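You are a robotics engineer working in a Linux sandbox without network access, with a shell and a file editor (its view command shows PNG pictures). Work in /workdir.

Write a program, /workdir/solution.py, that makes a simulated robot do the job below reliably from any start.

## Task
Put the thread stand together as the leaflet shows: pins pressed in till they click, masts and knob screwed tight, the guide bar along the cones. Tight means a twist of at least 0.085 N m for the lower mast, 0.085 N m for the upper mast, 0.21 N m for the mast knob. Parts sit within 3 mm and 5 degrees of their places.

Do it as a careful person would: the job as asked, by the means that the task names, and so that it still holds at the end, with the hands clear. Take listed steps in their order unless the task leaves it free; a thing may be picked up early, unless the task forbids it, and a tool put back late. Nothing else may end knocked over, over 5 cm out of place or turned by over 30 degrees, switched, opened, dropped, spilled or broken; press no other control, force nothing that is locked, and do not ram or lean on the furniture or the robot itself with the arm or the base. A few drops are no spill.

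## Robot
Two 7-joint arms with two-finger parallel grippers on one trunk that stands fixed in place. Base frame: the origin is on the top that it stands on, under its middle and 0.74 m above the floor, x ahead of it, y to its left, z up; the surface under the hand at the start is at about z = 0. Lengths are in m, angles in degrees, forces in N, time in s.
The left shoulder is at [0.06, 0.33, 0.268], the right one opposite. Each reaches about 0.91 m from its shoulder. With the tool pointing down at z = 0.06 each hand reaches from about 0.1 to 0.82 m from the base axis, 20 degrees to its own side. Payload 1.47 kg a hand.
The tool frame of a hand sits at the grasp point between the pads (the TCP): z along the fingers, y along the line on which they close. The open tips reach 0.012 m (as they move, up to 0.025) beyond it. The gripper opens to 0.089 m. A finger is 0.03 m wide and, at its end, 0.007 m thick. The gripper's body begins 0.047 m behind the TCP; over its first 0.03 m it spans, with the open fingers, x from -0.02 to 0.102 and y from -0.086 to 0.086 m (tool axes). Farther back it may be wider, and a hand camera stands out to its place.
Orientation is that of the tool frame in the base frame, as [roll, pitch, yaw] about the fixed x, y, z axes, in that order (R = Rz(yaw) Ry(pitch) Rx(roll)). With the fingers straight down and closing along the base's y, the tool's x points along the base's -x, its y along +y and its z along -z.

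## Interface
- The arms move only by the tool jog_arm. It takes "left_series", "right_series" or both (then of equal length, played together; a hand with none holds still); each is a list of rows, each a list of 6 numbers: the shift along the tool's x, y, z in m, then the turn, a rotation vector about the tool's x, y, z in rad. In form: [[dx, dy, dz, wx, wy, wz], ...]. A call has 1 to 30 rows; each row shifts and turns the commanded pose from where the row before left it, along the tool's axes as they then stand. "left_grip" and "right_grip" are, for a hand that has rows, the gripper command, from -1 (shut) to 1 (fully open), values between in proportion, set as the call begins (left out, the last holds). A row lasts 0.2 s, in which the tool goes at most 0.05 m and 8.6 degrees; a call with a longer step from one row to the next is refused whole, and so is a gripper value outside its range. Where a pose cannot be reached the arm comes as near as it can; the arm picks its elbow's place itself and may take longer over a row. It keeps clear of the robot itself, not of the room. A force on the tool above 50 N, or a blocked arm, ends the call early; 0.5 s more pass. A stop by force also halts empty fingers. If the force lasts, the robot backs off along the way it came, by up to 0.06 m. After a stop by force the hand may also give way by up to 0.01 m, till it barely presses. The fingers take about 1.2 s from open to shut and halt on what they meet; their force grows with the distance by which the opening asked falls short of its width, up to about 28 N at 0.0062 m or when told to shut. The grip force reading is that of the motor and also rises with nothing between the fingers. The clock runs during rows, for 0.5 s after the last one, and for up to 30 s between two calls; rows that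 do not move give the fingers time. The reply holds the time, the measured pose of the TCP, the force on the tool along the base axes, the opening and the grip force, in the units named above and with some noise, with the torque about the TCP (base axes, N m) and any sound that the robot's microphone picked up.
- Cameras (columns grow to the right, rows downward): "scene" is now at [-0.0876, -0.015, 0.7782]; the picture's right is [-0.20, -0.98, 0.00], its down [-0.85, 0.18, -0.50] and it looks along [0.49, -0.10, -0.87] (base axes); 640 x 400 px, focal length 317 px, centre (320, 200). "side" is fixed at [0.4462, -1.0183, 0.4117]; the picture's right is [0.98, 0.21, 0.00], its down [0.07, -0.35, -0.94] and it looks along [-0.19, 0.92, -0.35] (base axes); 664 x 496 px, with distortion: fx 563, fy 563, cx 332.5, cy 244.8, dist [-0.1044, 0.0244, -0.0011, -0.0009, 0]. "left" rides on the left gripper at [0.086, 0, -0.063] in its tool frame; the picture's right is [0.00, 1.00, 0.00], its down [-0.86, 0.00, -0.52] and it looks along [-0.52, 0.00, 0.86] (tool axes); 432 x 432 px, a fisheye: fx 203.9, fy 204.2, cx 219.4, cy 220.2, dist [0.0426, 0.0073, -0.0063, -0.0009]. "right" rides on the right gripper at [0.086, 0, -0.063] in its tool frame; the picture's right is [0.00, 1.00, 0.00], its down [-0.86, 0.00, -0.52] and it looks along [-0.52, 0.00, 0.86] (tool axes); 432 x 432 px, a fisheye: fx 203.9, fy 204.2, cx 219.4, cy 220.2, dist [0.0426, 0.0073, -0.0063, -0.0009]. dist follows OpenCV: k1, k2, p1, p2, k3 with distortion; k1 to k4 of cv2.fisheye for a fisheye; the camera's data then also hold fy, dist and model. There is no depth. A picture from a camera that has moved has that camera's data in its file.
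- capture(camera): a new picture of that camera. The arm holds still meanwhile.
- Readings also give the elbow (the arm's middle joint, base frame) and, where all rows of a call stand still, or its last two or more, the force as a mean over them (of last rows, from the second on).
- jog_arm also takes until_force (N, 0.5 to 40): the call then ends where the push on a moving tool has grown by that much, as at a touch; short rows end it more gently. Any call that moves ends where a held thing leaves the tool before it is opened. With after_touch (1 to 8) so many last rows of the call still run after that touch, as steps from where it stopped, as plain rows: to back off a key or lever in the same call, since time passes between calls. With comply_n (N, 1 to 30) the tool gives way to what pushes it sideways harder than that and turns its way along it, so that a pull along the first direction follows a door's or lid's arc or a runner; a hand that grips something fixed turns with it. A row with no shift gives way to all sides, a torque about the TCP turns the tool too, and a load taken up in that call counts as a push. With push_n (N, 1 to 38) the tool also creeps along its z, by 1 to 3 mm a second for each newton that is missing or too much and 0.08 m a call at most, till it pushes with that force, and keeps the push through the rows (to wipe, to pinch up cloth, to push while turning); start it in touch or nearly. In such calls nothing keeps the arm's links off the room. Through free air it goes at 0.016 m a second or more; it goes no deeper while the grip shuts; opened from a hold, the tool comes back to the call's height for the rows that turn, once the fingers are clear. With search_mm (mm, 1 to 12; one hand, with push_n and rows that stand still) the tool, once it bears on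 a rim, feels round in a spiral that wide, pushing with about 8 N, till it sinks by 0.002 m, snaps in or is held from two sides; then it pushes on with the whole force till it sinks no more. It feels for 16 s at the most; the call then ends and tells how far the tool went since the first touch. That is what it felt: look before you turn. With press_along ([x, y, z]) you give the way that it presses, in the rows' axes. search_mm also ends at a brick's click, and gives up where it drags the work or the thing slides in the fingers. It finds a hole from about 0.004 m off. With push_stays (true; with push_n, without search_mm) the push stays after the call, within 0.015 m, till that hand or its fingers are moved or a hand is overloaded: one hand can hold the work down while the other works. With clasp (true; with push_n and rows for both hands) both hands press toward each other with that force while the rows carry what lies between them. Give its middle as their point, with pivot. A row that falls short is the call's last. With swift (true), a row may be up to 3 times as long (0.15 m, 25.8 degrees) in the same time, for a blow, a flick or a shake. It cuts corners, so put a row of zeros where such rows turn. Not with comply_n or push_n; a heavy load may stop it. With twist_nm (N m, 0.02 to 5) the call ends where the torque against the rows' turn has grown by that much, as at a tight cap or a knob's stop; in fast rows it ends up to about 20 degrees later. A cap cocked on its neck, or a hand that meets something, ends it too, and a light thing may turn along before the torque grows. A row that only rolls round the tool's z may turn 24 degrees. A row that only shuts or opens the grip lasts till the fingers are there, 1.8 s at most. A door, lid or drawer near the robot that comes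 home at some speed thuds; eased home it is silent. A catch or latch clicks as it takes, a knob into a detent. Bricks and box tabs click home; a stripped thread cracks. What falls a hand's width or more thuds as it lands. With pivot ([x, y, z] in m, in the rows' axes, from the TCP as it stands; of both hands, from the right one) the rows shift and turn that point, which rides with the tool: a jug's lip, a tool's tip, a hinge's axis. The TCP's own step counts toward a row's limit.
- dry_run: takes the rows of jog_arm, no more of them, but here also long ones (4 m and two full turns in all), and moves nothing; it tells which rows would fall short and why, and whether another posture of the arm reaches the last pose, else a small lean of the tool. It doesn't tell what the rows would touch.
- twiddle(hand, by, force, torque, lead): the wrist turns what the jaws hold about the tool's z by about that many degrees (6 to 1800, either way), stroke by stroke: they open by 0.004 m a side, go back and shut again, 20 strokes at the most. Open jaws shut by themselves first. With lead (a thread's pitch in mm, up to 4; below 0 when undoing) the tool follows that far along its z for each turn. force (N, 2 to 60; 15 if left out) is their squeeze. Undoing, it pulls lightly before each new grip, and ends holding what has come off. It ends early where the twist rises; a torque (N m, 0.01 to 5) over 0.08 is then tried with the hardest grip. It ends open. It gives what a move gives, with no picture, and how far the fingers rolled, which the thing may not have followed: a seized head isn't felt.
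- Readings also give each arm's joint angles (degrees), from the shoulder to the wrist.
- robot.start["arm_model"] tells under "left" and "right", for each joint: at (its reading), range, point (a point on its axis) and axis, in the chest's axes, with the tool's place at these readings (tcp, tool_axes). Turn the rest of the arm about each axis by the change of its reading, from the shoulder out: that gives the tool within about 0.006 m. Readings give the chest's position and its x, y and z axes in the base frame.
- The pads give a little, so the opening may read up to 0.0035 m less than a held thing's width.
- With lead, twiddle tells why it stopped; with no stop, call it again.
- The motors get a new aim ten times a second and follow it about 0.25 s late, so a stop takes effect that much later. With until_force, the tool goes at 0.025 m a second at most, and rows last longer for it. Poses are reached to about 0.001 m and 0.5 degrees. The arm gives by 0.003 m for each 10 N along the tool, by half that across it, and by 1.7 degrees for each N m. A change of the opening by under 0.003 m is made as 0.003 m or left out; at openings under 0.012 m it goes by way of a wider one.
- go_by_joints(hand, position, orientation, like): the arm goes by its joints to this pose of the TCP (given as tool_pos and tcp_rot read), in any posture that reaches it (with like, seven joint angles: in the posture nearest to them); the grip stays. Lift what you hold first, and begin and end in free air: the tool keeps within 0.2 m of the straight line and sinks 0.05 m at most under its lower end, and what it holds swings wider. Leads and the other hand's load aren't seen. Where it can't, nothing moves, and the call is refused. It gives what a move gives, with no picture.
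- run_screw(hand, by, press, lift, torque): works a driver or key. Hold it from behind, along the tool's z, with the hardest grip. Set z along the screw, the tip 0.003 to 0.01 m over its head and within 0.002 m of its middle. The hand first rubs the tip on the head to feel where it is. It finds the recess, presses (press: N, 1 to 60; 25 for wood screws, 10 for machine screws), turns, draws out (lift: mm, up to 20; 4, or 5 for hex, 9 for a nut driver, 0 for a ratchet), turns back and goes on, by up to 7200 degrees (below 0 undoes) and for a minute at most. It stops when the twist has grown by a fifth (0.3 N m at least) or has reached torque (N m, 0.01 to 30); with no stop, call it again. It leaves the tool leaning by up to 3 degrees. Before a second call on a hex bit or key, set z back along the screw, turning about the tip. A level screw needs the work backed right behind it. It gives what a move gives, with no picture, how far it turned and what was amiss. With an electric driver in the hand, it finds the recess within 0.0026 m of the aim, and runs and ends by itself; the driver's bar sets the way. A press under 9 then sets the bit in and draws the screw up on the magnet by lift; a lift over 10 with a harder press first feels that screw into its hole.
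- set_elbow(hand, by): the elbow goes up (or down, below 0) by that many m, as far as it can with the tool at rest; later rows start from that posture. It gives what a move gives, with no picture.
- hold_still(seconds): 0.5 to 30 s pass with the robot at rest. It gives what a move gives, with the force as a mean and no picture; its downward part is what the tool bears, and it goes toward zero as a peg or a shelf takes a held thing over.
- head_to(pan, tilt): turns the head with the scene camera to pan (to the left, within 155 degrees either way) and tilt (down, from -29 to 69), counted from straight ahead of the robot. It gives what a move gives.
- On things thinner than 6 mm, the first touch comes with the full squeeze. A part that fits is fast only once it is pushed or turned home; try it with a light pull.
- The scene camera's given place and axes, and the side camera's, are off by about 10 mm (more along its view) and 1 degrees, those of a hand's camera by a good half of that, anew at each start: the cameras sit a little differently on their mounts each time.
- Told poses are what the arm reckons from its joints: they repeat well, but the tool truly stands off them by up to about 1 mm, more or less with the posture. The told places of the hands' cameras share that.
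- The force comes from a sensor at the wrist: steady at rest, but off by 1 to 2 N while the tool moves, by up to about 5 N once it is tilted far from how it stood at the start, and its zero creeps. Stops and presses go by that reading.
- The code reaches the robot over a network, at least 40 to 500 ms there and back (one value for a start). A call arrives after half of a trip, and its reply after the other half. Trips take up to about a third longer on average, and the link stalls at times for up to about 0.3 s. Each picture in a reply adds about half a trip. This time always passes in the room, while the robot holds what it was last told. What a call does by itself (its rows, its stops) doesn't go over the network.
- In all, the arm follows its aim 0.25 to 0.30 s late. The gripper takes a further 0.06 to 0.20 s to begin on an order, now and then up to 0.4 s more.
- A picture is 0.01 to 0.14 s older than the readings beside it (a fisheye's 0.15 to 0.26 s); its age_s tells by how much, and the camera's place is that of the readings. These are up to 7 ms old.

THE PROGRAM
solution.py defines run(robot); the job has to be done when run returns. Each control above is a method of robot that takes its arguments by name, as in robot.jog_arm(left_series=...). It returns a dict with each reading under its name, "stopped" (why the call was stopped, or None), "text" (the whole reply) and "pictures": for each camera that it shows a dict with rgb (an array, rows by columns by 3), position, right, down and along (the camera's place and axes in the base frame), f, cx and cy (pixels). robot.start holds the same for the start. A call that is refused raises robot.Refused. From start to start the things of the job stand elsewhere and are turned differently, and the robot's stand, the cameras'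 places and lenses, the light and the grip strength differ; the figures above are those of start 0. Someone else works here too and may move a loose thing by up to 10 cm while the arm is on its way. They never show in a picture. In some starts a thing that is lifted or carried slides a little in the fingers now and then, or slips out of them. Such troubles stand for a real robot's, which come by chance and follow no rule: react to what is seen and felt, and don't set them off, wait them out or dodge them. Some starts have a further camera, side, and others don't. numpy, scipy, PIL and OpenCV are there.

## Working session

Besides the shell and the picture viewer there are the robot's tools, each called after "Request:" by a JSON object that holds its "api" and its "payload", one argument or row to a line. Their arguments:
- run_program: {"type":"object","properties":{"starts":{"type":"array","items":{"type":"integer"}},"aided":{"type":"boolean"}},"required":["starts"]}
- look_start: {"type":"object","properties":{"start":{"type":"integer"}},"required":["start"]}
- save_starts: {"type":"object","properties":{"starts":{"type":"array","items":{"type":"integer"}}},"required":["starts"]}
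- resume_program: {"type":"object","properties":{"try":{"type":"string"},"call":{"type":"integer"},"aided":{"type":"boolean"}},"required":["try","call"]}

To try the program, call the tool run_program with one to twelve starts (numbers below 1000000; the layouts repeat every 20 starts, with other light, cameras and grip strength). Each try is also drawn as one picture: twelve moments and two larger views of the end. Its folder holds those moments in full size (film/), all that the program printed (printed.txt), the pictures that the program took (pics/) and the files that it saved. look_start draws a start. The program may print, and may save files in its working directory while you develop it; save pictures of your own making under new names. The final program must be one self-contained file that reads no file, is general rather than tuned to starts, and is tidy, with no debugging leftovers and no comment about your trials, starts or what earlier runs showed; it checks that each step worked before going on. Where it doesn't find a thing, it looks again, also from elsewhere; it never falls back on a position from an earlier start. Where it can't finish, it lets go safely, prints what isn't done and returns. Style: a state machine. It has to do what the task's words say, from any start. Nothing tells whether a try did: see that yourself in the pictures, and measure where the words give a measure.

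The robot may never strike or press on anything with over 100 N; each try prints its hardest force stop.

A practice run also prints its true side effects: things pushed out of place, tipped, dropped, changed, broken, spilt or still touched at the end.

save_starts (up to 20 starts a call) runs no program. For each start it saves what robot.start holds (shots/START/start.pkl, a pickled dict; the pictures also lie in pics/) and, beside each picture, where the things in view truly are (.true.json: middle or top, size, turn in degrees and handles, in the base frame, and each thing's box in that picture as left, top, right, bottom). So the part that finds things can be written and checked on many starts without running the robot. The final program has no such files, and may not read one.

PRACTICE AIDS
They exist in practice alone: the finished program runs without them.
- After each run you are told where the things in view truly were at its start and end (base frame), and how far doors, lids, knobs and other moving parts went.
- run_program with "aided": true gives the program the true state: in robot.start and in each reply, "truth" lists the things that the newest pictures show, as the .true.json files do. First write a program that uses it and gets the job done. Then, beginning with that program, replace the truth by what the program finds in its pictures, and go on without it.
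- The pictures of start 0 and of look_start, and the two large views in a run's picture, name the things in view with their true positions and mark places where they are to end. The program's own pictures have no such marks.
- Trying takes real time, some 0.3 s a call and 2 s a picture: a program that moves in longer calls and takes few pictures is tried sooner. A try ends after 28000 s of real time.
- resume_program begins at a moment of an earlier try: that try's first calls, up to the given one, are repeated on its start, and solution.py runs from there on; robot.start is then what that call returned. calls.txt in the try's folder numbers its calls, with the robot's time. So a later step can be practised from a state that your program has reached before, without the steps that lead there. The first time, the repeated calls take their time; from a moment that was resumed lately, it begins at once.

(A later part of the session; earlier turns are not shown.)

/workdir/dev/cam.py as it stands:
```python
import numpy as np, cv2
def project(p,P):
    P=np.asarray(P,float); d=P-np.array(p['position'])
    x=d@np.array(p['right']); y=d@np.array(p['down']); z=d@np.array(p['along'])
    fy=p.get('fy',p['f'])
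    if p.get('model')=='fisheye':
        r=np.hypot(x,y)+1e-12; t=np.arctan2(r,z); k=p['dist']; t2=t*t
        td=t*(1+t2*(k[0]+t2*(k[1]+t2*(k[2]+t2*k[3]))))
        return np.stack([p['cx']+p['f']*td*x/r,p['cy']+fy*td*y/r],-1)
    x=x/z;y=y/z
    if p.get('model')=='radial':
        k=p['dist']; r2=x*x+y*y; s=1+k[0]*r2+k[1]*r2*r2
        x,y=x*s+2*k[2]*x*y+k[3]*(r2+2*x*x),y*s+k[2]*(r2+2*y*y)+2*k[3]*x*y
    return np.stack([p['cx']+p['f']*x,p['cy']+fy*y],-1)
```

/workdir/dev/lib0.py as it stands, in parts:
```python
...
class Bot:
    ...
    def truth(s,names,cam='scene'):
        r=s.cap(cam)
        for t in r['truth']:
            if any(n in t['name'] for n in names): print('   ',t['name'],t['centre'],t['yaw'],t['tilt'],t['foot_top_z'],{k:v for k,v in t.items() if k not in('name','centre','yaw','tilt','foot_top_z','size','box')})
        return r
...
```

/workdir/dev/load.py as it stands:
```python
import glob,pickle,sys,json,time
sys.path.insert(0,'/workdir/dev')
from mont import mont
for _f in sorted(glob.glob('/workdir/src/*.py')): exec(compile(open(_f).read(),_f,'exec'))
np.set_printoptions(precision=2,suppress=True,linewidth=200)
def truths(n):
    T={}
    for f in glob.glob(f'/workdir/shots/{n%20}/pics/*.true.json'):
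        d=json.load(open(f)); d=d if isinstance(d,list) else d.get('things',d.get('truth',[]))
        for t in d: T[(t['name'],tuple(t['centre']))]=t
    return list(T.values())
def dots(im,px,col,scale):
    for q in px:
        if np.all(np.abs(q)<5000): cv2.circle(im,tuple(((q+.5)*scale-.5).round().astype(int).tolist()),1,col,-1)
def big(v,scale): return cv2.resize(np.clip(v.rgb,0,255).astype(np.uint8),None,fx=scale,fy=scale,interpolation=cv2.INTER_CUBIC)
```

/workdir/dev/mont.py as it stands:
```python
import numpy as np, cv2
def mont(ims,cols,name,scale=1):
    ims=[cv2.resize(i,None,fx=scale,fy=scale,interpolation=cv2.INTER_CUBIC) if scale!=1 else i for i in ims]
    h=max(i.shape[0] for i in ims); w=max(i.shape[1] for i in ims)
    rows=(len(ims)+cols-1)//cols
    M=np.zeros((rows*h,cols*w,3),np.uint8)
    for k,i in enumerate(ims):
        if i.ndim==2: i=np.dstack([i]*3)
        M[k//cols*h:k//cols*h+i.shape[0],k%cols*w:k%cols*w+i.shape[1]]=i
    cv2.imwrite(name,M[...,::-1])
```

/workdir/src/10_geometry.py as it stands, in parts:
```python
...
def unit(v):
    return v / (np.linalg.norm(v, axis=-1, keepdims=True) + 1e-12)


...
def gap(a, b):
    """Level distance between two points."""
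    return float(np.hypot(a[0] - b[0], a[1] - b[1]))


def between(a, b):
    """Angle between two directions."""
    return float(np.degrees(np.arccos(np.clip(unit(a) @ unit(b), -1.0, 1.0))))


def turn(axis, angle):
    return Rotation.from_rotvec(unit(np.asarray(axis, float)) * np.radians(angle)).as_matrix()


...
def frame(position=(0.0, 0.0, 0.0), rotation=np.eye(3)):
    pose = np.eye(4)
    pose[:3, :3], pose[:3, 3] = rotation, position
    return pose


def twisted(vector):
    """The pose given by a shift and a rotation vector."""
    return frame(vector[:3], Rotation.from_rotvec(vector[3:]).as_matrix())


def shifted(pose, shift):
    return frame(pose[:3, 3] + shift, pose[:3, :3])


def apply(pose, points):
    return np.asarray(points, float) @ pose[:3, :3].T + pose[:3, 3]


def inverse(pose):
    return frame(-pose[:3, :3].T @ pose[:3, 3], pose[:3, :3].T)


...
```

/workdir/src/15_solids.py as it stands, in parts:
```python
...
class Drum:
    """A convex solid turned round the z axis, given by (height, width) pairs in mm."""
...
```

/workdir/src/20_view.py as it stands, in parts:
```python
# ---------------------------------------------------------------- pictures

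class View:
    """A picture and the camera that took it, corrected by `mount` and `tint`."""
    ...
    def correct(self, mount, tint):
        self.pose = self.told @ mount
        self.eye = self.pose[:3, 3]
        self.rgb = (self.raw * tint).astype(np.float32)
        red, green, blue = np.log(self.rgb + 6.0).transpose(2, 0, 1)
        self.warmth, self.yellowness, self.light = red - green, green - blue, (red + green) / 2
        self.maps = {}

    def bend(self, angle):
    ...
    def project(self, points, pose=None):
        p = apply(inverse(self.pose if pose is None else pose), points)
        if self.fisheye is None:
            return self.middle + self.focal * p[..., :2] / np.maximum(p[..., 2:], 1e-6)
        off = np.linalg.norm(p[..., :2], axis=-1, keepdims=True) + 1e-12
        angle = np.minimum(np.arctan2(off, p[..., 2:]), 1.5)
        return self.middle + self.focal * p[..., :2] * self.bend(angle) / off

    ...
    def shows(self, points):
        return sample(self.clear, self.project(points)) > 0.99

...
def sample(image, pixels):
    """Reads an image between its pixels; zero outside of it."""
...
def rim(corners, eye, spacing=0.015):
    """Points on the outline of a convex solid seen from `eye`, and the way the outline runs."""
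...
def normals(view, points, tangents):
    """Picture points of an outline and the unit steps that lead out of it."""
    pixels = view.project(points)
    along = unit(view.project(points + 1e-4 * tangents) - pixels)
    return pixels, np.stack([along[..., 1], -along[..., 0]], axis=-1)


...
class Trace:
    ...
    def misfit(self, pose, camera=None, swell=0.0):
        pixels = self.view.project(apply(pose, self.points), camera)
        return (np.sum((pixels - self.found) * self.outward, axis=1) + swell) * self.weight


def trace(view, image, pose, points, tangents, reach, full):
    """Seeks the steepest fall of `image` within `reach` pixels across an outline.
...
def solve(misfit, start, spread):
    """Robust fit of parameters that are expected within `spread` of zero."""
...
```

View /workdir/pics/m.png

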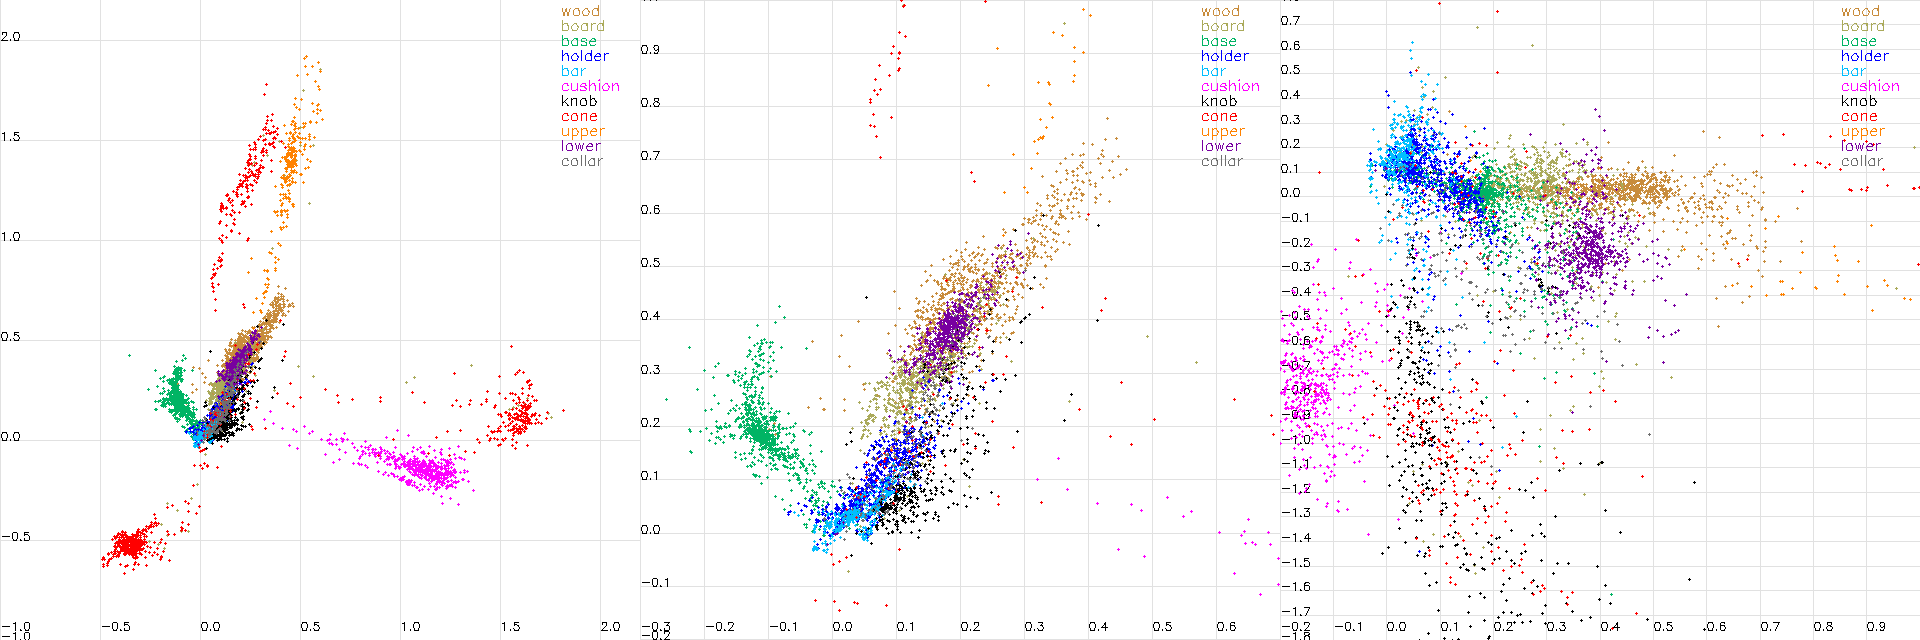

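```bash
cd /workdir && cat > src/30_parts.py <<'E'
# ---------------------------------------------------------------- the parts and their looks

def ramp(value, none, full):
    return np.clip((value - none) / (full - none), 0.0, 1.0)


def shade(view, size):
    """How much darker each pixel is than its surroundings."""
    return cv2.medianBlur(np.clip(view.light * 40, 0, 255).astype(np.uint8), size) / 40.0 - view.light


def grey(view):
    return ramp(view.yellowness, 0.28, 0.14) * ramp(view.warmth, -0.09, -0.04) * ramp(view.warmth, 0.35, 0.25)


def white(view):
    return grey(view) * ramp(view.light, 4.1, 4.6)


def steel(view):
    around = cv2.medianBlur(np.clip(view.yellowness * 200, 0, 255).astype(np.uint8), 41) / 200.0
    return np.maximum(grey(view), ramp(around - view.yellowness, 0.03, 0.15) * ramp(view.warmth, 0.35, 0.25))


def black(view):
    return ramp(shade(view, 121), 0.25, 0.7) * ramp(view.yellowness, 0.5, 0.3) * ramp(np.abs(view.warmth - 0.12), 0.35, 0.2)


def crimson(view):
    return ramp(view.warmth, 0.35, 0.7) * ramp(view.yellowness, 0.12, 0.0) * ramp(view.warmth, 1.6, 1.4)


def red(view):
    return ramp(view.warmth, 0.6, 1.2) * ramp(view.yellowness, -0.1, -0.02)


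def yellow(view):
    return ramp(view.yellowness - 3 * view.warmth, 0.05, 0.35) * ramp(view.yellowness, 0.5, 0.8)


def blue(view):
    return ramp(view.yellowness, -0.05, -0.3) * ramp(view.warmth, 0.05, -0.1)


def brass(view):
    return ramp(view.yellowness - 1.5 * view.warmth, 0.15, 0.4) * ramp(view.warmth, 0.22, 0.33)


@dataclass(eq=False)
class Kind:
    """A sort of thing.  Its frame has z along its axis and the origin under its foot."""
    name: str
    colour: callable
    body: tuple  # solids that have this colour
    trim: tuple = ()  # its other solids
    holes: tuple = ()  # dark discs: (middle, width in mm, the way they face along z)
    tilts: tuple = (0, 90)  # of its axis, in the ways it can rest
    round: bool = True

    def __post_init__(self):
        self.solids = self.body + self.trim
        self.corners = np.vstack([solid.corners for solid in self.solids])
        self.middle = (self.corners.min(axis=0) + self.corners.max(axis=0)) / 2
        self.size = float(np.linalg.norm(self.corners - self.middle, axis=1).max())


def cone_kind(colour):
    return Kind(f"{colour.__name__} cone", colour, (Drum((6, 50), (11, 56), (84, 41), (90, 28)),),
                (Drum((0, 50), (6, 50)), Drum((90, 26), (100, 25))),
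                holes=((0.1 * Z, 18, 1), (0 * Z, 42, -1)), tilts=(0, 60, 95))


PIN = Kind("pin", steel, (Drum((12, 16), (14, 16)),), (Drum((0, 8), (80, 8), (85, 3)),))
HOLDER = Kind("holder", white, (Drum((0, 49), (3, 49)), Drum((3, 41), (35, 34))),
              holes=((0.035 * Z, 9, 1), (0 * Z, 9, -1)), tilts=(0, 102, 180))
CUSHION = Kind("pincushion", crimson, (Drum((20, 36), (25, 39), (33, 30), (38, 8)),), (Drum((0, 37), (20, 37)),))
LOWER_MAST = Kind("lower mast", steel, (Drum((99.5, 16), (100, 16)), Drum((100, 6), (118, 6))), (Drum((0, 16), (99.5, 16)),))
UPPER_MAST = Kind("upper mast", brass, (Drum((0, 16), (85, 16)),), (Drum((85, 6), (103, 6)),))
CONES = tuple(map(cone_kind, (red, yellow, blue)))
BAR = Kind("guide bar", white, (Box((-105, 105), (-10, 10), (0, 8)),),
           holes=tuple((x * X + 0.008 * Z, 5, 1) for x in (-0.085, 0.0, 0.085)), tilts=(0,), round=False)
KNOB = Kind("knob", black, (Drum((0, 30), (14, 30), (19, 20), (21, 6)),), tilts=(0, 90))
LEAFLET = Kind("leaflet", white, (Box((-210, 210), (-0.5, 0.5), (0, 300)),), tilts=(30,), round=False)


@dataclass(eq=False)
class Thing:
    kind: Kind
    pose: np.ndarray
    score: float = 0.0

    @property
    def centre(self):
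        return apply(self.pose, self.kind.middle)

    @property
    def tilt(self):
        return between(self.pose[:3, 2], Z)

    @property
    def bottom(self):
        return float(apply(self.pose, self.kind.corners)[:, 2].min())

    def distance(self, points):
        local = apply(inverse(self.pose), points)
        return np.min([solid.distance(local) for solid in self.kind.solids], axis=0)
E
cat > src/35_find.py <<'E'
# ---------------------------------------------------------------- finding things

def likeness(view, kind):
    if kind.colour not in view.maps:
        view.maps[kind.colour] = kind.colour(view).astype(np.float32)
    return view.maps[kind.colour]


def outline(thing, view):
    """The thing's visible edges in its own frame: points, tangents, and which bound its colour."""
    kind, eye = thing.kind, apply(inverse(thing.pose), view.eye)
    march = np.linspace(-0.06, 0.06, 81)
    edges = []
    for solid in kind.solids:
        points, tangents = rim(solid.corners, eye)
        rays = points[:, None] + march[:, None] * unit(eye - points)[:, None]
        free = np.ones(len(points), bool)
        for other in set(kind.solids) - {solid}:
            alike = solid in kind.body and other in kind.body
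            free &= other.distance(rays[:, alike | (march >= 0)]).min(axis=1) > 2e-4
        edges.append((points[free], tangents[free], np.full(free.sum(), solid in kind.body)))
    return tuple(map(np.concatenate, zip(*edges)))


def open_holes(thing, view):
    """The rims of the holes that face the camera."""
    eye = apply(inverse(thing.pose), view.eye)
    return [rim(Drum((0, width)).corners + middle, eye)
            for middle, width, side in thing.kind.holes if side * unit(eye - middle)[2] > 0.4]


def agreement(thing, view):
    """How well a view bears out a thing, from 0 to 1, and the share of it that is in sight."""
    def across(image, points, tangents, reach):
        pixels, outward = normals(view, apply(thing.pose, points), tangents @ thing.pose[:3, :3].T)
        seen = sample(view.clear, pixels + 3 * outward) * sample(view.clear, pixels - 3 * outward) > 0.99
        sideways = outward[:, ::-1] * [1, -1]
        return [sample(image, pixels + step) for step in
                (-reach * outward, reach * outward, -reach * sideways, reach * sideways)] + [seen]

    points, tangents, coloured = outline(thing, view)
    inner, outer, before, behind, seen = across(view.colours, points, tangents, 1.5)
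    if seen.mean() < 0.3 or not (seen & coloured).any():
        return 0.0, 0.0
    change = np.linalg.norm(inner - outer, axis=1) - np.linalg.norm(before - behind, axis=1)
    marks = [ramp(change / (inner[:, 2] + outer[:, 2] + 1.0), 0.0, 0.12)[seen].mean()]
    inner, outer = across(likeness(view, thing.kind), points, tangents, 2.2)[:2]
    marks.append((inner * (1.0 - 0.7 * outer))[seen & coloured].mean())
    darks = [across(view.light, *hole, 1.5) for hole in open_holes(thing, view)]
    darks = [ramp(outer - inner, 0.0, 0.15)[shown].mean() for inner, outer, _, _, shown in darks if shown.any()]
    if darks:
        marks.append(0.3 + 0.7 * np.mean(darks))
    return float(np.prod(marks) ** (1 / len(marks))), float(seen.mean())


def rate(thing, views):
    scores, shares = np.array([agreement(thing, view) for view in views]).T
    nearness = np.array([1 / np.linalg.norm(view.eye - thing.centre) for view in views])
    thing.score = float(np.average(scores, weights=shares * nearness ** 2) if shares.any() else 0.0)
    return thing


def refine(thing, views, spread, axes=np.eye(3), reaches=(8, 4, 2, 2)):
    """Fits a thing's outline to the views; `spread` is its freedom along and about `axes`."""
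    start, centre = thing.pose, thing.centre
    about = frame(centre, axes)
    spread = np.r_[spread[:3], np.radians(spread[3:]), 0.5] + 1e-6
    guess = np.zeros(7)
    thing = Thing(thing.kind, start)

    def posed(v):
        return about @ twisted(v[:6]) @ inverse(about) @ start

    for reach in reaches:
        traces = []
        for view in (view for view in views if view.shows(apply(thing.pose, thing.kind.corners)).any()):
            points, tangents, coloured = outline(thing, view)
            if reach > 4 and thing.kind.colour is not steel:
                image = likeness(view, thing.kind)
                traces.append(trace(view, image, thing.pose, points[coloured], tangents[coloured], reach, 0.2))
            else:
                traces.append(trace(view, view.colours, thing.pose, points, tangents, reach, 5.0))
                traces += [trace(view, -view.light, thing.pose, *hole, reach, 0.1) for hole in open_holes(thing, view)]
        if not traces:
            break
        guess = solve(lambda v: np.concatenate([t.misfit(posed(v), swell=v[6]) for t in traces]) * min(1, 3 / reach),
                      guess, spread)
        thing.pose = posed(guess)
    return rate(thing, views)


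def stances(kind):
    """The turns in which a thing of this kind may rest."""
    for tilt in kind.tilts:
        upright = kind.round and tilt % 180 == 0
        for yaw in [0] if upright else range(0, 360, 15 if kind.size < 0.08 else 6):
            yield turn(Z, yaw) @ turn(X, tilt)


def hunches(kind, views, low, high, rotations, level, cell=0.004):
    """Rough poses between two corners of the table at which the views show a patch of the kind's colour."""
    grid = np.stack(np.meshgrid(*[np.arange(a, b, cell) for a, b in zip(low[:2], high[:2])], [0.0]), -1)[:, :, 0]
    layers, found = {}, []

    def layer(offset):
        z = round(offset[2] / 0.01)
        if z not in layers:
            total, weight = 0.0, 1.0
            for view in views:
                pixels = view.project(grid + Z * z * 0.01)
                share = sample(view.clear, pixels) / np.sum((grid - view.eye) ** 2, axis=-1)
                total, weight = total + share * sample(likeness(view, kind), pixels), weight + share
            layers[z] = (total / weight).astype(np.float32)
        return cv2.warpAffine(layers[z], np.c_[np.eye(2), -offset[:2] / cell], grid.shape[1::-1])

    body = np.vstack([solid.corners for solid in kind.body])
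    for rotation in rotations:
        pose = frame(-rotation @ kind.middle, rotation)
        pose[2, 3] += level - Thing(kind, pose).bottom
        corners = apply(pose, body)
        points, tangents = rim(corners, 10 * Z, kind.size / 60)
        outward = np.cross(Z, tangents)
        inner = np.vstack([points - 0.003 * outward, (corners[::7] + corners.mean(axis=0)) / 2])
        votes = np.mean([layer(p) for p in inner], axis=0) - np.mean([layer(p) for p in points + 0.007 * outward], axis=0)
        peaks = (votes == cv2.dilate(votes, np.ones((7, 7)))) & (votes > 0.08)
        found += [Thing(kind, shifted(pose, p), float(vote)) for p, vote in zip(grid[peaks], votes[peaks])]
    return sorted(found, key=lambda thing: -thing.score)


def distinct(things, distance, angle=181.0):
    """Drops things that nearly repeat a better one."""
    kept = []
    for thing in sorted(things, key=lambda t: -t.score):
        if not any(gap(thing.centre, other.centre) < distance
                   and between(thing.pose[:3, 2], other.pose[:3, 2]) < angle for other in kept):
            kept.append(thing)
    return kept
E
python3 - <<'E'
s=open('/workdir/src/20_view.py').read()
s=s.replace('''        self.maps = {}
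''','''        self.colours = self.rgb @ np.array([[1, 0, 0.2], [-1, 1, 0.2], [0, -1, 0.1]], np.float32)
        self.maps = {}
''')
open('/workdir/src/20_view.py','w').write(s)
E
cat >> dev/load.py <<'E'
def draw(im,v,th,scale,col=(255,0,0)):
    p,t,c=outline(th,v); dots(im,v.project(apply(th.pose,p)),col,scale)
    for h in open_holes(th,v): dots(im,v.project(apply(th.pose,h[0])),(0,255,255),scale)
def crop(v,th,n=240,col=(255,0,0),grow=1.35):
    c=th.centre; look=unit(c-v.eye); side=unit(np.cross(look,Z)); up=np.cross(side,look); half=th.kind.size*grow
    g=np.linspace(-half,half,n); G=c+g[None,:,None]*side-g[:,None,None]*up; px=v.project(G)
    im=np.clip(sample(v.rgb,px)*(0.6+0.4*sample(v.clear,px))[...,None],0,255).astype(np.uint8)
    def put(P,col):
        d=apply(th.pose,P)-v.eye; d=d/(d@look)[:,None]*np.linalg.norm(c-v.eye)
        dots(im,np.c_[d@side+half,half-d@up]/(2*half)*(n-1),col,1)
    put(outline(th,v)[0],col)
    for h in open_holes(th,v): put(h[0],(0,255,255))
    return im
NAMES={'cone pin':[PIN],'cone holder':[HOLDER],'stand pincushion':[CUSHION],'lower mast':[LOWER_MAST],'upper mast':[UPPER_MAST],'quilting thread cone':list(CONES),'guide bar':[BAR],'mast knob':[KNOB]}
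def survey_views(st,C):
    P=pickle.load(open(f'/workdir/runs/012_start{st}/pics.pkl','rb')); V=[]
    for p in P[:16]:
        v=View(p,*C[st,p['cam']][1:]); v.clear[340:]=0; v.clear[250:,:150]=0; v.clear[250:,285:]=0; V.append(v)
    return V,P
E
cat > /tmp/t6.py <<'E'
exec(open('/workdir/dev/load.py').read())
C=pickle.load(open('dev/cal.pkl','rb'))
ims=[]
for st in map(int,sys.argv[1:]):
    V,P=survey_views(st,C); T=P[16]['truth']
    for nm,kinds in NAMES.items():
        tr=[t for t in T if t['name']==nm]
        for kind in kinds:
            t0=time.time()
            views=[V[i] for i in ((0,2,4,5,6) if kind in(PIN,HOLDER,CUSHION) else (8,11,12,13,14,15))]
            lo,hi=((-.12,-.15),(.65,.6)) if kind in(PIN,HOLDER,CUSHION) else ((0,-.8),(.75,0))
            H=hunches(kind,views,lo,hi,list(stances(kind))[:1 if kind.colour in(steel,brass) else None],{PIN:.01,BAR:.018}.get(kind,.005))
            t1=time.time()
            H=distinct(H[:300],.02,40)[:14]
            F=distinct([refine(h,views,[.01,.01,.005]+([12,12,0] if kind.round else [1,1,5])) for h in H],.03)
            s=''
            for f in F[:len(tr)//len(kinds)+2]:
                t=min(tr,key=lambda t:np.linalg.norm(f.centre-t['centre'])); e=(f.centre-t['centre'])*1000
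                s+=' | %.2f '%f.score+('%s %d/%d'%(e.round().astype(int),f.tilt,t['tilt']) if np.linalg.norm(e)<25 else 'X')
            print(st,kind.name,'%.1f %.1f'%(t1-t0,time.time()-t1),s)
            if F:
                v=max(views,key=lambda v:agreement(F[0],v)[1]/np.linalg.norm(v.eye-F[0].centre)); ims.append(crop(v,F[0],190))
mont(ims,10,'pics/m.png')
E
python3 /tmp/t6.py 17 20 24
```

```text
17 pin 0.1 1.4  | 0.57 X | 0.53 X | 0.52 X | 0.49 X | 0.45 X
17 holder 0.5 1.7  | 0.96 [-1  1  0] 0/0 | 0.93 [-1  1  1] 0/0 | 0.89 [0 0 1] 0/0
17 pincushion 0.4 1.1  | 0.52 [0 0 2] 0/0
17 lower mast 0.1 1.8  | 0.74 X | 0.52 X | 0.51 X
17 upper mast 0.1 1.0  | 0.79 [0 1 1] 0/0 | 0.44 X | 0.41 X
17 red cone 0.8 2.8  | 0.74 [-1  1  2] 0/0 | 0.31 X
17 yellow cone 0.9 2.1  | 0.82 [0 1 2] 0/0 | 0.30 X
17 blue cone 0.9 2.8  | 0.64 [0 0 3] 0/0 | 0.26 X | 0.21 X
17 guide bar 0.7 4.4  | 0.76 [-1  2  5] 0/0 | 0.70 X | 0.56 X
17 knob 0.5 1.6  | 0.72 [-3 -1  1] 101/0 | 0.65 X
20 pin 0.1 1.2  | 0.73 [0 0 3] 0/0 | 0.64 X | 0.61 X | 0.49 X | 0.45 X
20 holder 0.5 1.7  | 0.92 [ 1 -1  2] 13/14 | 0.89 [0 0 0] 0/0 | 0.86 [ 0 -1  1] 1/0
20 pincushion 0.4 1.3  | 0.59 [ 0 -1  2] 1/0
20 lower mast 0.1 1.9  | 0.42 X | 0.39 X | 0.35 X
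20 upper mast 0.1 1.3  | 0.74 [1 0 1] 0/0 | 0.28 X | 0.27 X
20 red cone 0.9 2.2  | 0.86 [0 0 2] 0/0 | 0.34 X
20 yellow cone 0.9 2.5  | 0.73 [ 1 -1  3] 93/95
20 blue cone 0.9 3.2  | 0.71 [0 0 3] 96/95
20 guide bar 0.7 3.8  | 0.76 [ 0 -2  4] 0/0 | 0.70 X | 0.55 X
20 knob 0.5 1.7  | 0.77 [ 3 -1  1] 93/0 | 0.54 X | 0.48 X
24 pin 0.0 1.1  | 0.75 [0 0 1] 0/0 | 0.70 [-1  1  1] 0/0 | 0.69 X | 0.46 X | 0.46 X
24 holder 0.5 1.8  | 0.95 [-1  0  1] 0/0 | 0.93 [-2 -1  1] 12/12 | 0.93 [-1 -1  1] 1/0
24 pincushion 0.4 0.8  | 0.73 [-2  0  2] 3/0
24 lower mast 0.1 1.7  | 0.51 X | 0.48 X | 0.44 X
24 upper mast 0.1 1.0  | 0.82 [1 0 0] 0/0 | 0.45 X | 0.11 X
24 red cone 0.9 2.2  | 0.81 [1 0 2] 98/95 | 0.26 X
24 yellow cone 0.8 2.6  | 0.88 [ 0 -1  1] 0/0
24 blue cone 0.9 2.9  | 0.82 [0 0 1] 0/0
24 guide bar 0.7 4.2  | 0.75 [ 0 -2  5] 0/0 | 0.71 X | 0.59 X
24 knob 0.6 1.3  | 0.60 X | 0.59 [1 1 2] 95/83 | 0.55 X
```

View /workdir/pics/m.png

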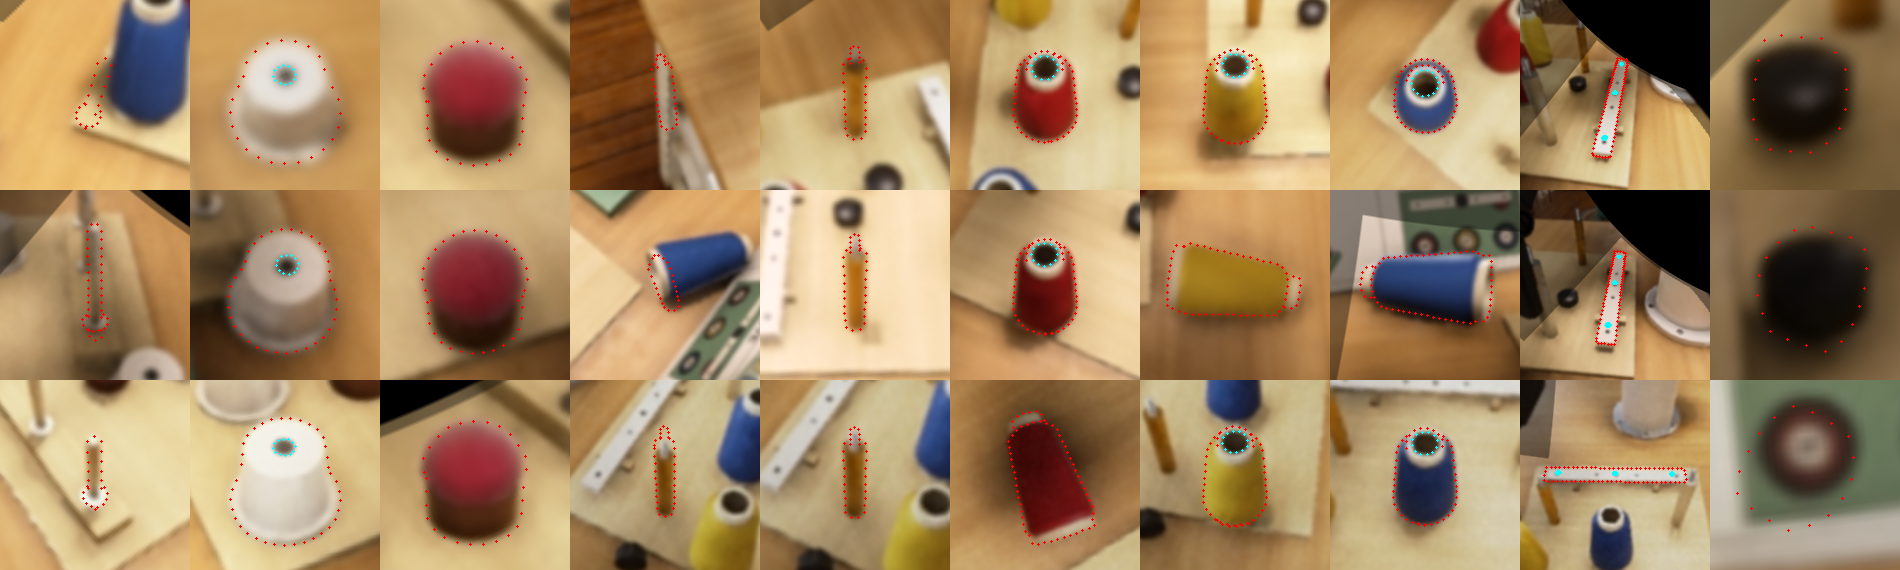

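```bash
cd /workdir && cat > /tmp/t7.py <<'E'
exec(open('/workdir/dev/load.py').read())
C=pickle.load(open('dev/cal.pkl','rb'))
inst={}
for st in (17,20,21,24,29,12):
    V,P=survey_views(st,C); T=P[16]['truth']
    V.append(View(P[17],*C[st,'right'][1:])); V[-1].clear[250:]=0
    if st==17:
        for p in pickle.load(open('/workdir/runs/005_start17/views.pkl','rb')):
            if p['name']!='base': V.append(View(p,*C[17,'left' if p['name'] in('pins','hold') else 'right'][1:])); V[-1].clear[250:]=0
    for t in T:
        if t['name'] in NAMES:
            c=np.array(t['centre']); vs=[v for v in V if v.shows(c) and np.linalg.norm(v.eye-c)<.36]
            inst.setdefault(t['name'],[]).append((t,vs))
def fit(name,make,p0,lying=False):
    p=np.array(p0,float); data=[]
    for t,vs in inst[name]:
        if len(vs)<2: continue
        kinds=make(p); c=np.array(t['centre'])
        if t['tilt']==0: H=[Thing(k,frame(c*[1,1,0]+Z*t['foot_top_z'][0])) for k in kinds]
        elif lying and t['tilt']>90: H=[Thing(k,frame(c-R@k.middle,R)) for k in kinds for R in [turn(Z,y)@turn(X,95) for y in range(0,360,10)]]
        else: continue
        th=max((rate(h,vs) for h in H),key=lambda h:h.score); data.append([kinds.index(th.kind),th,vs])
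    for it in range(4):
        kinds=make(p); obs=[]
        for d in data:
            th=Thing(kinds[d[0]],d[1].pose); ly=th.tilt>45
            d[1]=th=refine(th,d[2],[.002,.002,0,0,0,5*ly],reaches=(3,2))
            for v in d[2]:
                eye=apply(inverse(th.pose),v.eye); pts,tan,_=outline(th,v); tr=trace(v,v.colours,th.pose,pts,tan,2.5,5.)
                own=np.argmin([np.abs(s.distance(pts)) for s in th.kind.solids],0); ok=tr.weight>.5
                rays=v.rays(tr.found)@th.pose[:3,:3]; n=unit(np.cross(rays,tan)); n*=np.sign(np.sum((v.rays(tr.found+tr.outward)@th.pose[:3,:3]-rays)*n,1))[:,None]
                obs.append(np.c_[own,np.hypot(n[:,0],n[:,1]),n[:,2],n@eye,np.linalg.norm(pts-eye,axis=1)/204][ok])
        O=np.vstack(obs)
        def res(q):
            k=make(q[:-1])[0]; r=np.zeros(len(O))
            for i,s in enumerate(k.solids):
                m=O[:,0]==i; r[m]=((O[m,1:2]*s.r+O[m,2:3]*s.z).max(1)-O[m,3])/O[m,4]+q[-1]
            return np.r_[r,(q[:-1]-p0)*.7,q[-1]*10]
        r=least_squares(res,np.r_[p,0],loss='cauchy',f_scale=.5); p=r.x[:-1]
    print(name,len(data),p.round(1),'swell %.2f med %.2f'%(r.x[-1],np.median(np.abs(r.fun))))
    return [crop(min(d[2],key=lambda v:np.linalg.norm(v.eye-d[1].centre)),Thing(make(p)[d[0]],d[1].pose),230) for d in data[:4]]
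ims=[]
ims+=fit('cone holder',lambda p:[Kind('h',white,(Drum((0,p[0]),(p[1],p[0])),Drum((p[1],p[2]),(p[4],p[3]))),holes=HOLDER.holes)],[49,3,41,34,35])
ims+=fit('stand pincushion',lambda p:[Kind('c',crimson,(Drum((p[0],p[1]),(p[2],p[3]),(p[4],p[5]),(p[6],8)),),(Drum((0,p[7]),(p[0],p[7])),))],[20,36,25,39,33,30,38,37])
ims+=fit('mast knob',lambda p:[Kind('k',black,(Drum((0,p[0]),(p[1],p[2]),(p[3],p[4]),(p[5],6)),))],[30,14,30,19,20,21])
ims+=fit('quilting thread cone',lambda p:[Kind('k',c,(Drum((p[0],p[1]),(p[2],p[3]),(p[4],p[5]),(p[6],p[7])),),(Drum((0,p[8]),(p[0],p[8])),Drum((p[6],p[9]),(p[10],p[9]-1))),holes=CONES[0].holes) for c in (red,yellow,blue)],[6,50,11,56,84,41,90,28,50,26,100],True)
t,vs=inst['guide bar'][0]; g=np.stack(np.meshgrid(np.arange(-.115,.115,.000125),np.arange(-.03,.03,.000125),[0.004]),-1)[:,:,0]
v=min(vs,key=lambda v:np.linalg.norm(v.eye-t['centre'])); b=np.clip(sample(v.rgb,v.project(apply(frame(t['centre'],turn(Z,t['yaw'])),g[::1,::1][:,:]))),0,255).astype(np.uint8)
for x in range(-110,111,10): cv2.line(b,(int((x+115)*8),0),(int((x+115)*8),30 if x%50 else 60),(255,0,0))
mont(ims,8,'pics/m.png'); a=cv2.imread('pics/m.png'); cv2.imwrite('pics/m.png',np.vstack([a,b[:,:1840,::-1]]))
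E
python3 /tmp/t7.py
```

```text
cone holder 12 [49.4  5.7 40.8 34.6 36.5] swell -0.47 med 0.35
stand pincushion 4 [21.4 38.8 28.8 38.1 33.4 33.1 38.  35.9] swell -0.78 med 0.27
mast knob 2 [27.6 18.6 30.6 19.  20.  21. ] swell -0.84 med 0.29
quilting thread cone 11 [10.8 54.1 13.3 55.7 87.5 40.5 93.  21.2 44.8 28.3 97.3] swell -0.17 med 0.26
```

View /workdir/pics/m.png

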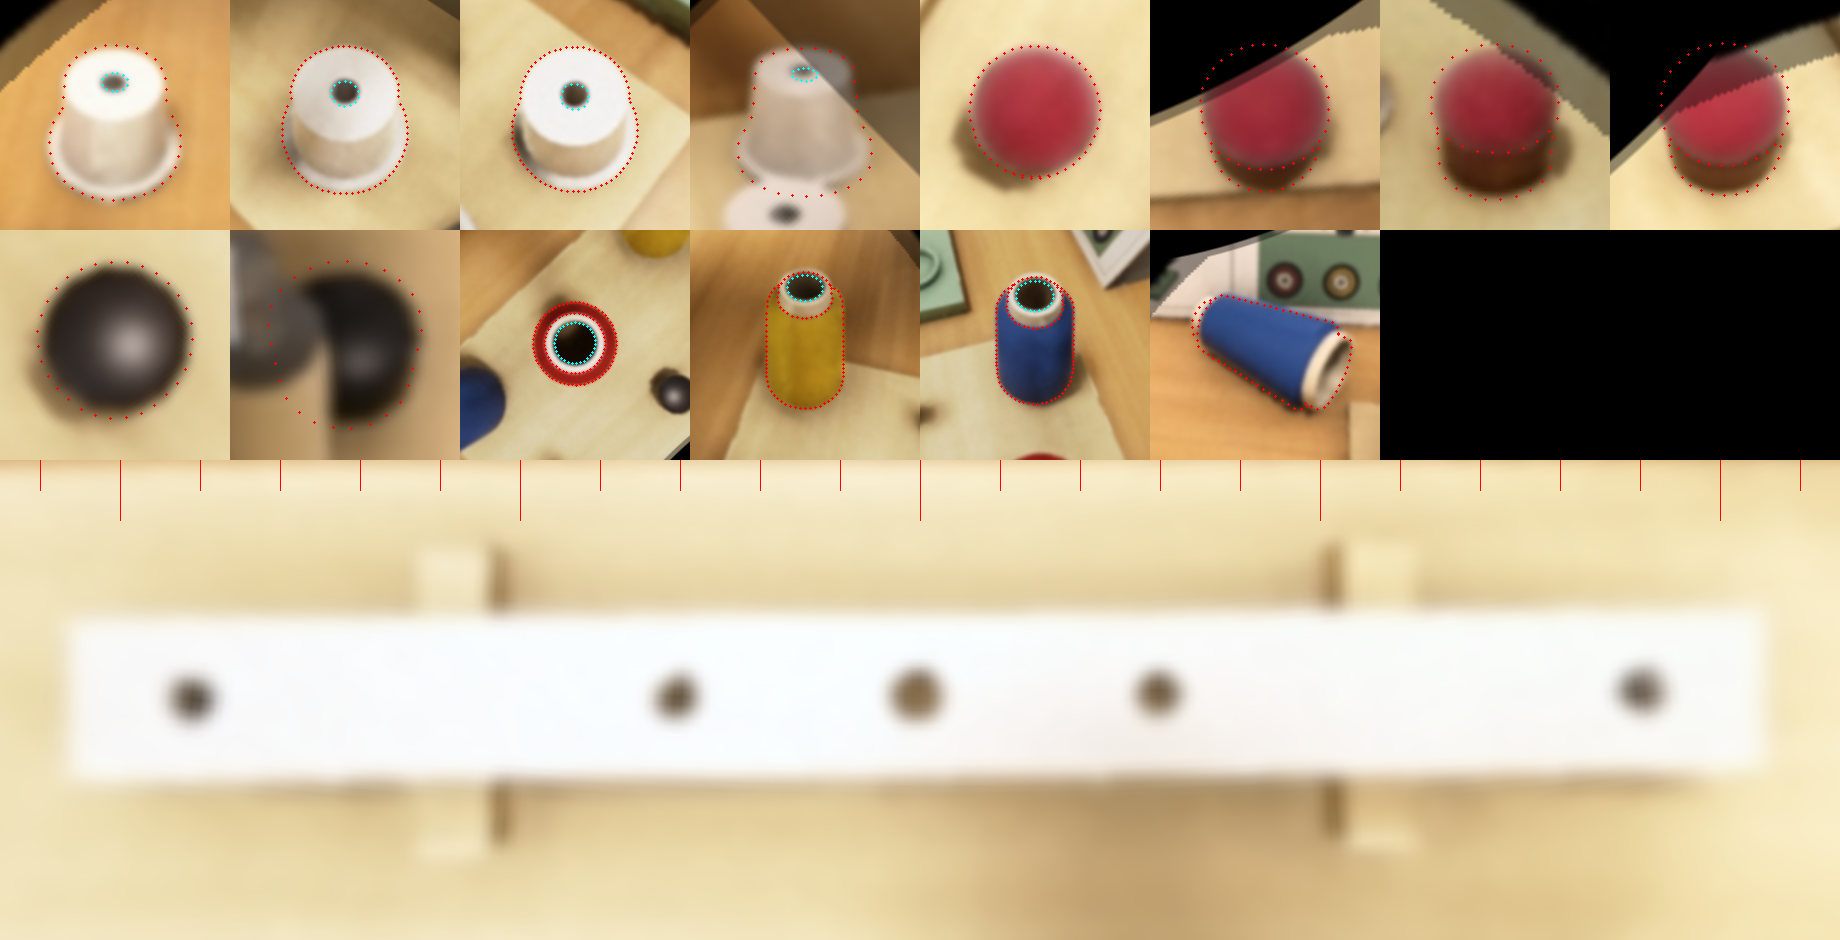

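```bash
cd /workdir && ls runs/010_start17/pics runs/009_start17/pics runs/008_start17/pics runs/006_start17/pics | grep -v json | tr '\n' ' '; cat > /tmp/t8.py <<'E'
exec(open('/workdir/dev/load.py').read())
from cam import project
C=pickle.load(open('dev/cal.pkl','rb'))
ims=[]
def cut(p,c,h,n=200):
    u,v=project(p,c); im=cv2.warpAffine(p['rgb'],np.array([[2*h/n,0,u-h],[0,2*h/n,v-h]]),(n,n),flags=cv2.INTER_CUBIC|cv2.WARP_INVERSE_MAP)
    return (255*(im/255.)**.7).astype(np.uint8)
for n in range(20):
    s=pickle.load(open(f'shots/{n}/start.pkl','rb')); k=[t for t in truths(n) if 'knob' in t['name']]
    if 'side' in s['pictures'] and k and len(ims)<9: ims.append(cut(s['pictures']['side'],k[0]['centre'],32))
V,P=survey_views(24,C); k=[t for t in P[16]['truth'] if 'knob' in t['name']][0]; print(k)
for i in (0,2,8,11,12,13,14,15,17): ims.append(cut(P[i],k['centre'],20))
mont(ims,9,'pics/m.png')
E
python3 /tmp/t8.py
```

```text
runs/006_start17/pics: 000_left.png 000_right.png 000_scene.png 000_side.png 008_left.png 016_left.png 019_left.png 026_left.png 030_left.png 040_left.png 048_left.png 051_left.png 058_left.png 062_left.png 072_left.png 080_left.png 083_left.png 090_left.png 094_left.png 104_left.png 112_left.png 114_left.png 121_left.png 126_left.png 135_left.png 142_left.png 144_left.png 151_left.png 156_left.png 164_left.png 172_left.png 174_left.png 181_left.png 186_left.png 194_left.png 202_left.png 204_left.png 210_left.png 218_left.png 222_scene.png  runs/008_start17/pics: 000_left.png 000_right.png 000_scene.png 000_side.png 008_right.png 016_right.png 018_right.png 032_right.png 037_right.png 040_right.png 043_right.png 046_right.png 055_right.png 062_right.png 065_right.png 078_right.png 082_right.png 084_right.png 086_right.png 088_right.png 091_scene.png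  runs/009_start17/pics: 092_scene.png 098_right.png 105_right.png 113_right.png 116_right.png 119_right.png 122_right.png 131_right.png 138_right.png 146_right.png 152_right.png 153_right.png 155_right.png 158_right.png 161_right.png 168_right.png 175_right.png 183_right.png 185_right.png 187_right.png 190_right.png 193_right.png 196_right.png 199_right.png  runs/010_start17/pics: 136_right.png 144_right.png 151_right.png 157_right.png 158_right.png 160_right.png 163_right.png 171_right.png 178_right.png 185_right.png 188_right.png 191_right.png 194_right.png 196_right.png 199_right.png 202_right.png {'name': 'mast knob', 'centre': [0.301, -0.514, 0.014], 'size': [0.03, 0.03, 0.021], 'yaw': -148.0, 'tilt': 83, 'foot_top_z': [-0.006, 0.035]}
```

View /workdir/pics/m.png

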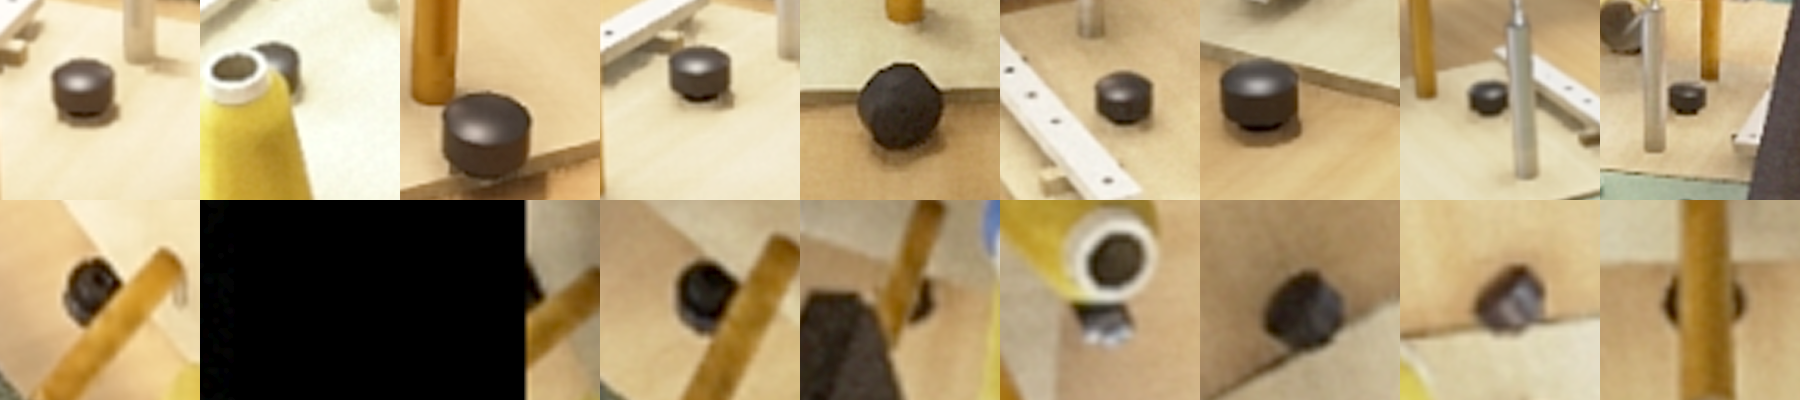

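```bash
cd /workdir && python3 - <<'E'
s=open('src/30_parts.py').read()
a=s.index('def shade'); b=s.index('def crimson')
s=s[:a]+'''def usual(image, size, scale):
    """The median of each pixel's surroundings."""
    return cv2.medianBlur(np.clip(image * scale + 20, 0, 255).astype(np.uint8), size) / scale - 20 / scale


def white(view):
    return (ramp(view.yellowness, 0.28, 0.14) * ramp(view.warmth, -0.09, -0.04) * ramp(view.warmth, 0.35, 0.25)
            * ramp(view.light, 4.1, 4.6))


def steel(view):
    """Bare metal mirrors its surroundings, only duller or greyer."""
    duller = usual(view.light, 61, 40.0) - view.light
    greyer = usual(view.yellowness, 61, 200.0) - view.yellowness
    plain = ramp(view.yellowness, 0.85, 0.65) * ramp(view.yellowness, -0.2, -0.1) * ramp(view.warmth, 0.55, 0.4)
    return np.maximum(ramp(duller, 0.02, 0.2), ramp(greyer, 0.04, 0.16)) * plain * ramp(duller, 1.4, 1.0)


def black(view):
    dark = ramp(usual(view.light, 121, 40.0) - view.light, 0.25, 0.7)
    return dark * ramp(view.yellowness, 0.5, 0.3) * ramp(np.abs(view.warmth - 0.12), 0.35, 0.2)


'''+s[b:]
a=s.index('def cone_kind'); b=s.index('@dataclass(eq=False)\nclass Thing')
s=s[:a]+'''def cone_kind(colour):
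    return Kind(f"{colour.__name__} cone", colour, (Drum((10, 51), (13, 55.5), (86, 40.5), (91, 27)),),
                (Drum((0, 47), (10, 45)), Drum((91, 27.5), (99, 26))),
                spots=(Spot(99, 19), Spot(0, 40, side=-1)), tilts=(0, 60, 95))


PIN = Kind("pin", steel, (Drum((0, 8), (80, 8), (85, 3)), Drum((12, 16), (14, 16))),
           spots=(Spot(14, 16, channel="yellowness"),))
HOLDER = Kind("holder", white, (Drum((0, 49), (4, 49)), Drum((4, 41), (35.5, 34.5))),
              spots=(Spot(35.5, 9), Spot(0, 9, side=-1)), tilts=(0, 102, 180))
CUSHION = Kind("pincushion", crimson, (Drum((21, 37), (27, 38.5), (33, 32), (36.5, 20), (38, 6)),),
               (Drum((0, 35.5), (21, 35.5)),))
LOWER_MAST = Kind("lower mast", steel, (Drum((0, 16), (100, 16)), Drum((100, 6), (118, 6))),
                  spots=(Spot(100, 16, channel="yellowness"),))
UPPER_MAST = Kind("upper mast", brass, (Drum((0, 16), (85, 16)),), (Drum((85, 6), (103, 6)),))
CONES = tuple(map(cone_kind, (red, yellow, blue)))
BAR = Kind("guide bar", white, (Box((-105, 105), (-10, 10), (0, 8)),),
           spots=tuple(Spot(8, 6, x=x) for x in (-90, -30, 0, 30, 90)), tilts=(0,), round=False)
KNOB = Kind("knob", black, (Drum((0, 18), (6, 18)), Drum((6, 30), (18, 30), (20, 20), (21, 6))), tilts=(0, 85, 180))
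LEAFLET = Kind("leaflet", white, (Box((-210, 210), (-0.5, 0.5), (0, 300)),), tilts=(30,), round=False)


'''+s[b:]
s=s.replace('''@dataclass(eq=False)
class Kind:''','''@dataclass
class Spot:
    """A disc on a thing, in mm, within which a channel of the picture is lower than round it."""
    z: float
    width: float
    x: float = 0.0
    side: int = 1
    channel: str = "light"


@dataclass(eq=False)
class Kind:''').replace("    holes: tuple = ()  # dark discs: (middle, width in mm, the way they face along z)\n","    spots: tuple = ()\n")
open('src/30_parts.py','w').write(s)
s=open('src/35_find.py').read()
a=s.index('def open_holes'); b=s.index('def agreement')
s=s[:a]+'''def facing_spots(thing, view):
    """For each spot that faces the camera: the image in which it stands out, and its rim."""
    eye = apply(inverse(thing.pose), view.eye)
    for spot in thing.kind.spots:
        disc = Drum((spot.z, spot.width)).corners + X * spot.x / 1000
        if spot.side * unit(eye - disc[0])[2] > 0.4:
            yield -getattr(view, spot.channel), *rim(disc, eye)


'''+s[b:]
s=s.replace('''    darks = [across(view.light, *hole, 1.5) for hole in open_holes(thing, view)]
    darks = [ramp(outer - inner, 0.0, 0.15)[shown].mean() for inner, outer, _, _, shown in darks if shown.any()]
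    if darks:
        marks.append(0.3 + 0.7 * np.mean(darks))''','''    spots = [across(*spot, 1.5) for spot in facing_spots(thing, view)]
    spots = [ramp(inner - outer, 0.0, 0.1)[shown].mean() for inner, outer, _, _, shown in spots if shown.any()]
    if spots:
        marks.append(0.2 + 0.8 * np.mean(spots))''')
s=s.replace('''                traces += [trace(view, -view.light, thing.pose, *hole, reach, 0.1) for hole in open_holes(thing, view)]''','''                traces += [trace(view, image, thing.pose, *edge, reach, 0.05) for image, *edge in facing_spots(thing, view)]''')
s=s.replace("if reach > 4 and thing.kind.colour is not steel:","if reach > 4:").replace("np.radians(spread[3:]), 0.5]","np.radians(spread[3:]), 1.0]")
s=s.replace("inner = np.vstack([points - 0.003 * outward, (corners[::7] + corners.mean(axis=0)) / 2])",
"""core = np.linspace(body.min(axis=0), body.max(axis=0), 12)[1:-1] * (Z if kind.round else X + Z)
        inner = np.vstack([points[::2] - 0.004 * outward[::2], apply(pose, core)])""")
open('src/35_find.py','w').write(s)
s=open('dev/load.py').read().replace('open_holes','facing_spots').replace('h[0]','h[1]'); open('dev/load.py','w').write(s)
E
cat > /tmp/t9.py <<'E'
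exec(open('/workdir/dev/load.py').read())
C=pickle.load(open('dev/cal.pkl','rb'))
ims=[]
for st,i in ((17,4),(20,5),(28,4),(17,14),(20,13),(24,14),(15,14),(28,13)):
    V,P=survey_views(st,C); v=V[i]
    ims.append(big(v,1)[:340]); ims.append((likeness(v,PIN)*255).astype(np.uint8)[:340])
mont(ims,4,'pics/m.png')
E
python3 /tmp/t9.py
```

```text
(no output)
```

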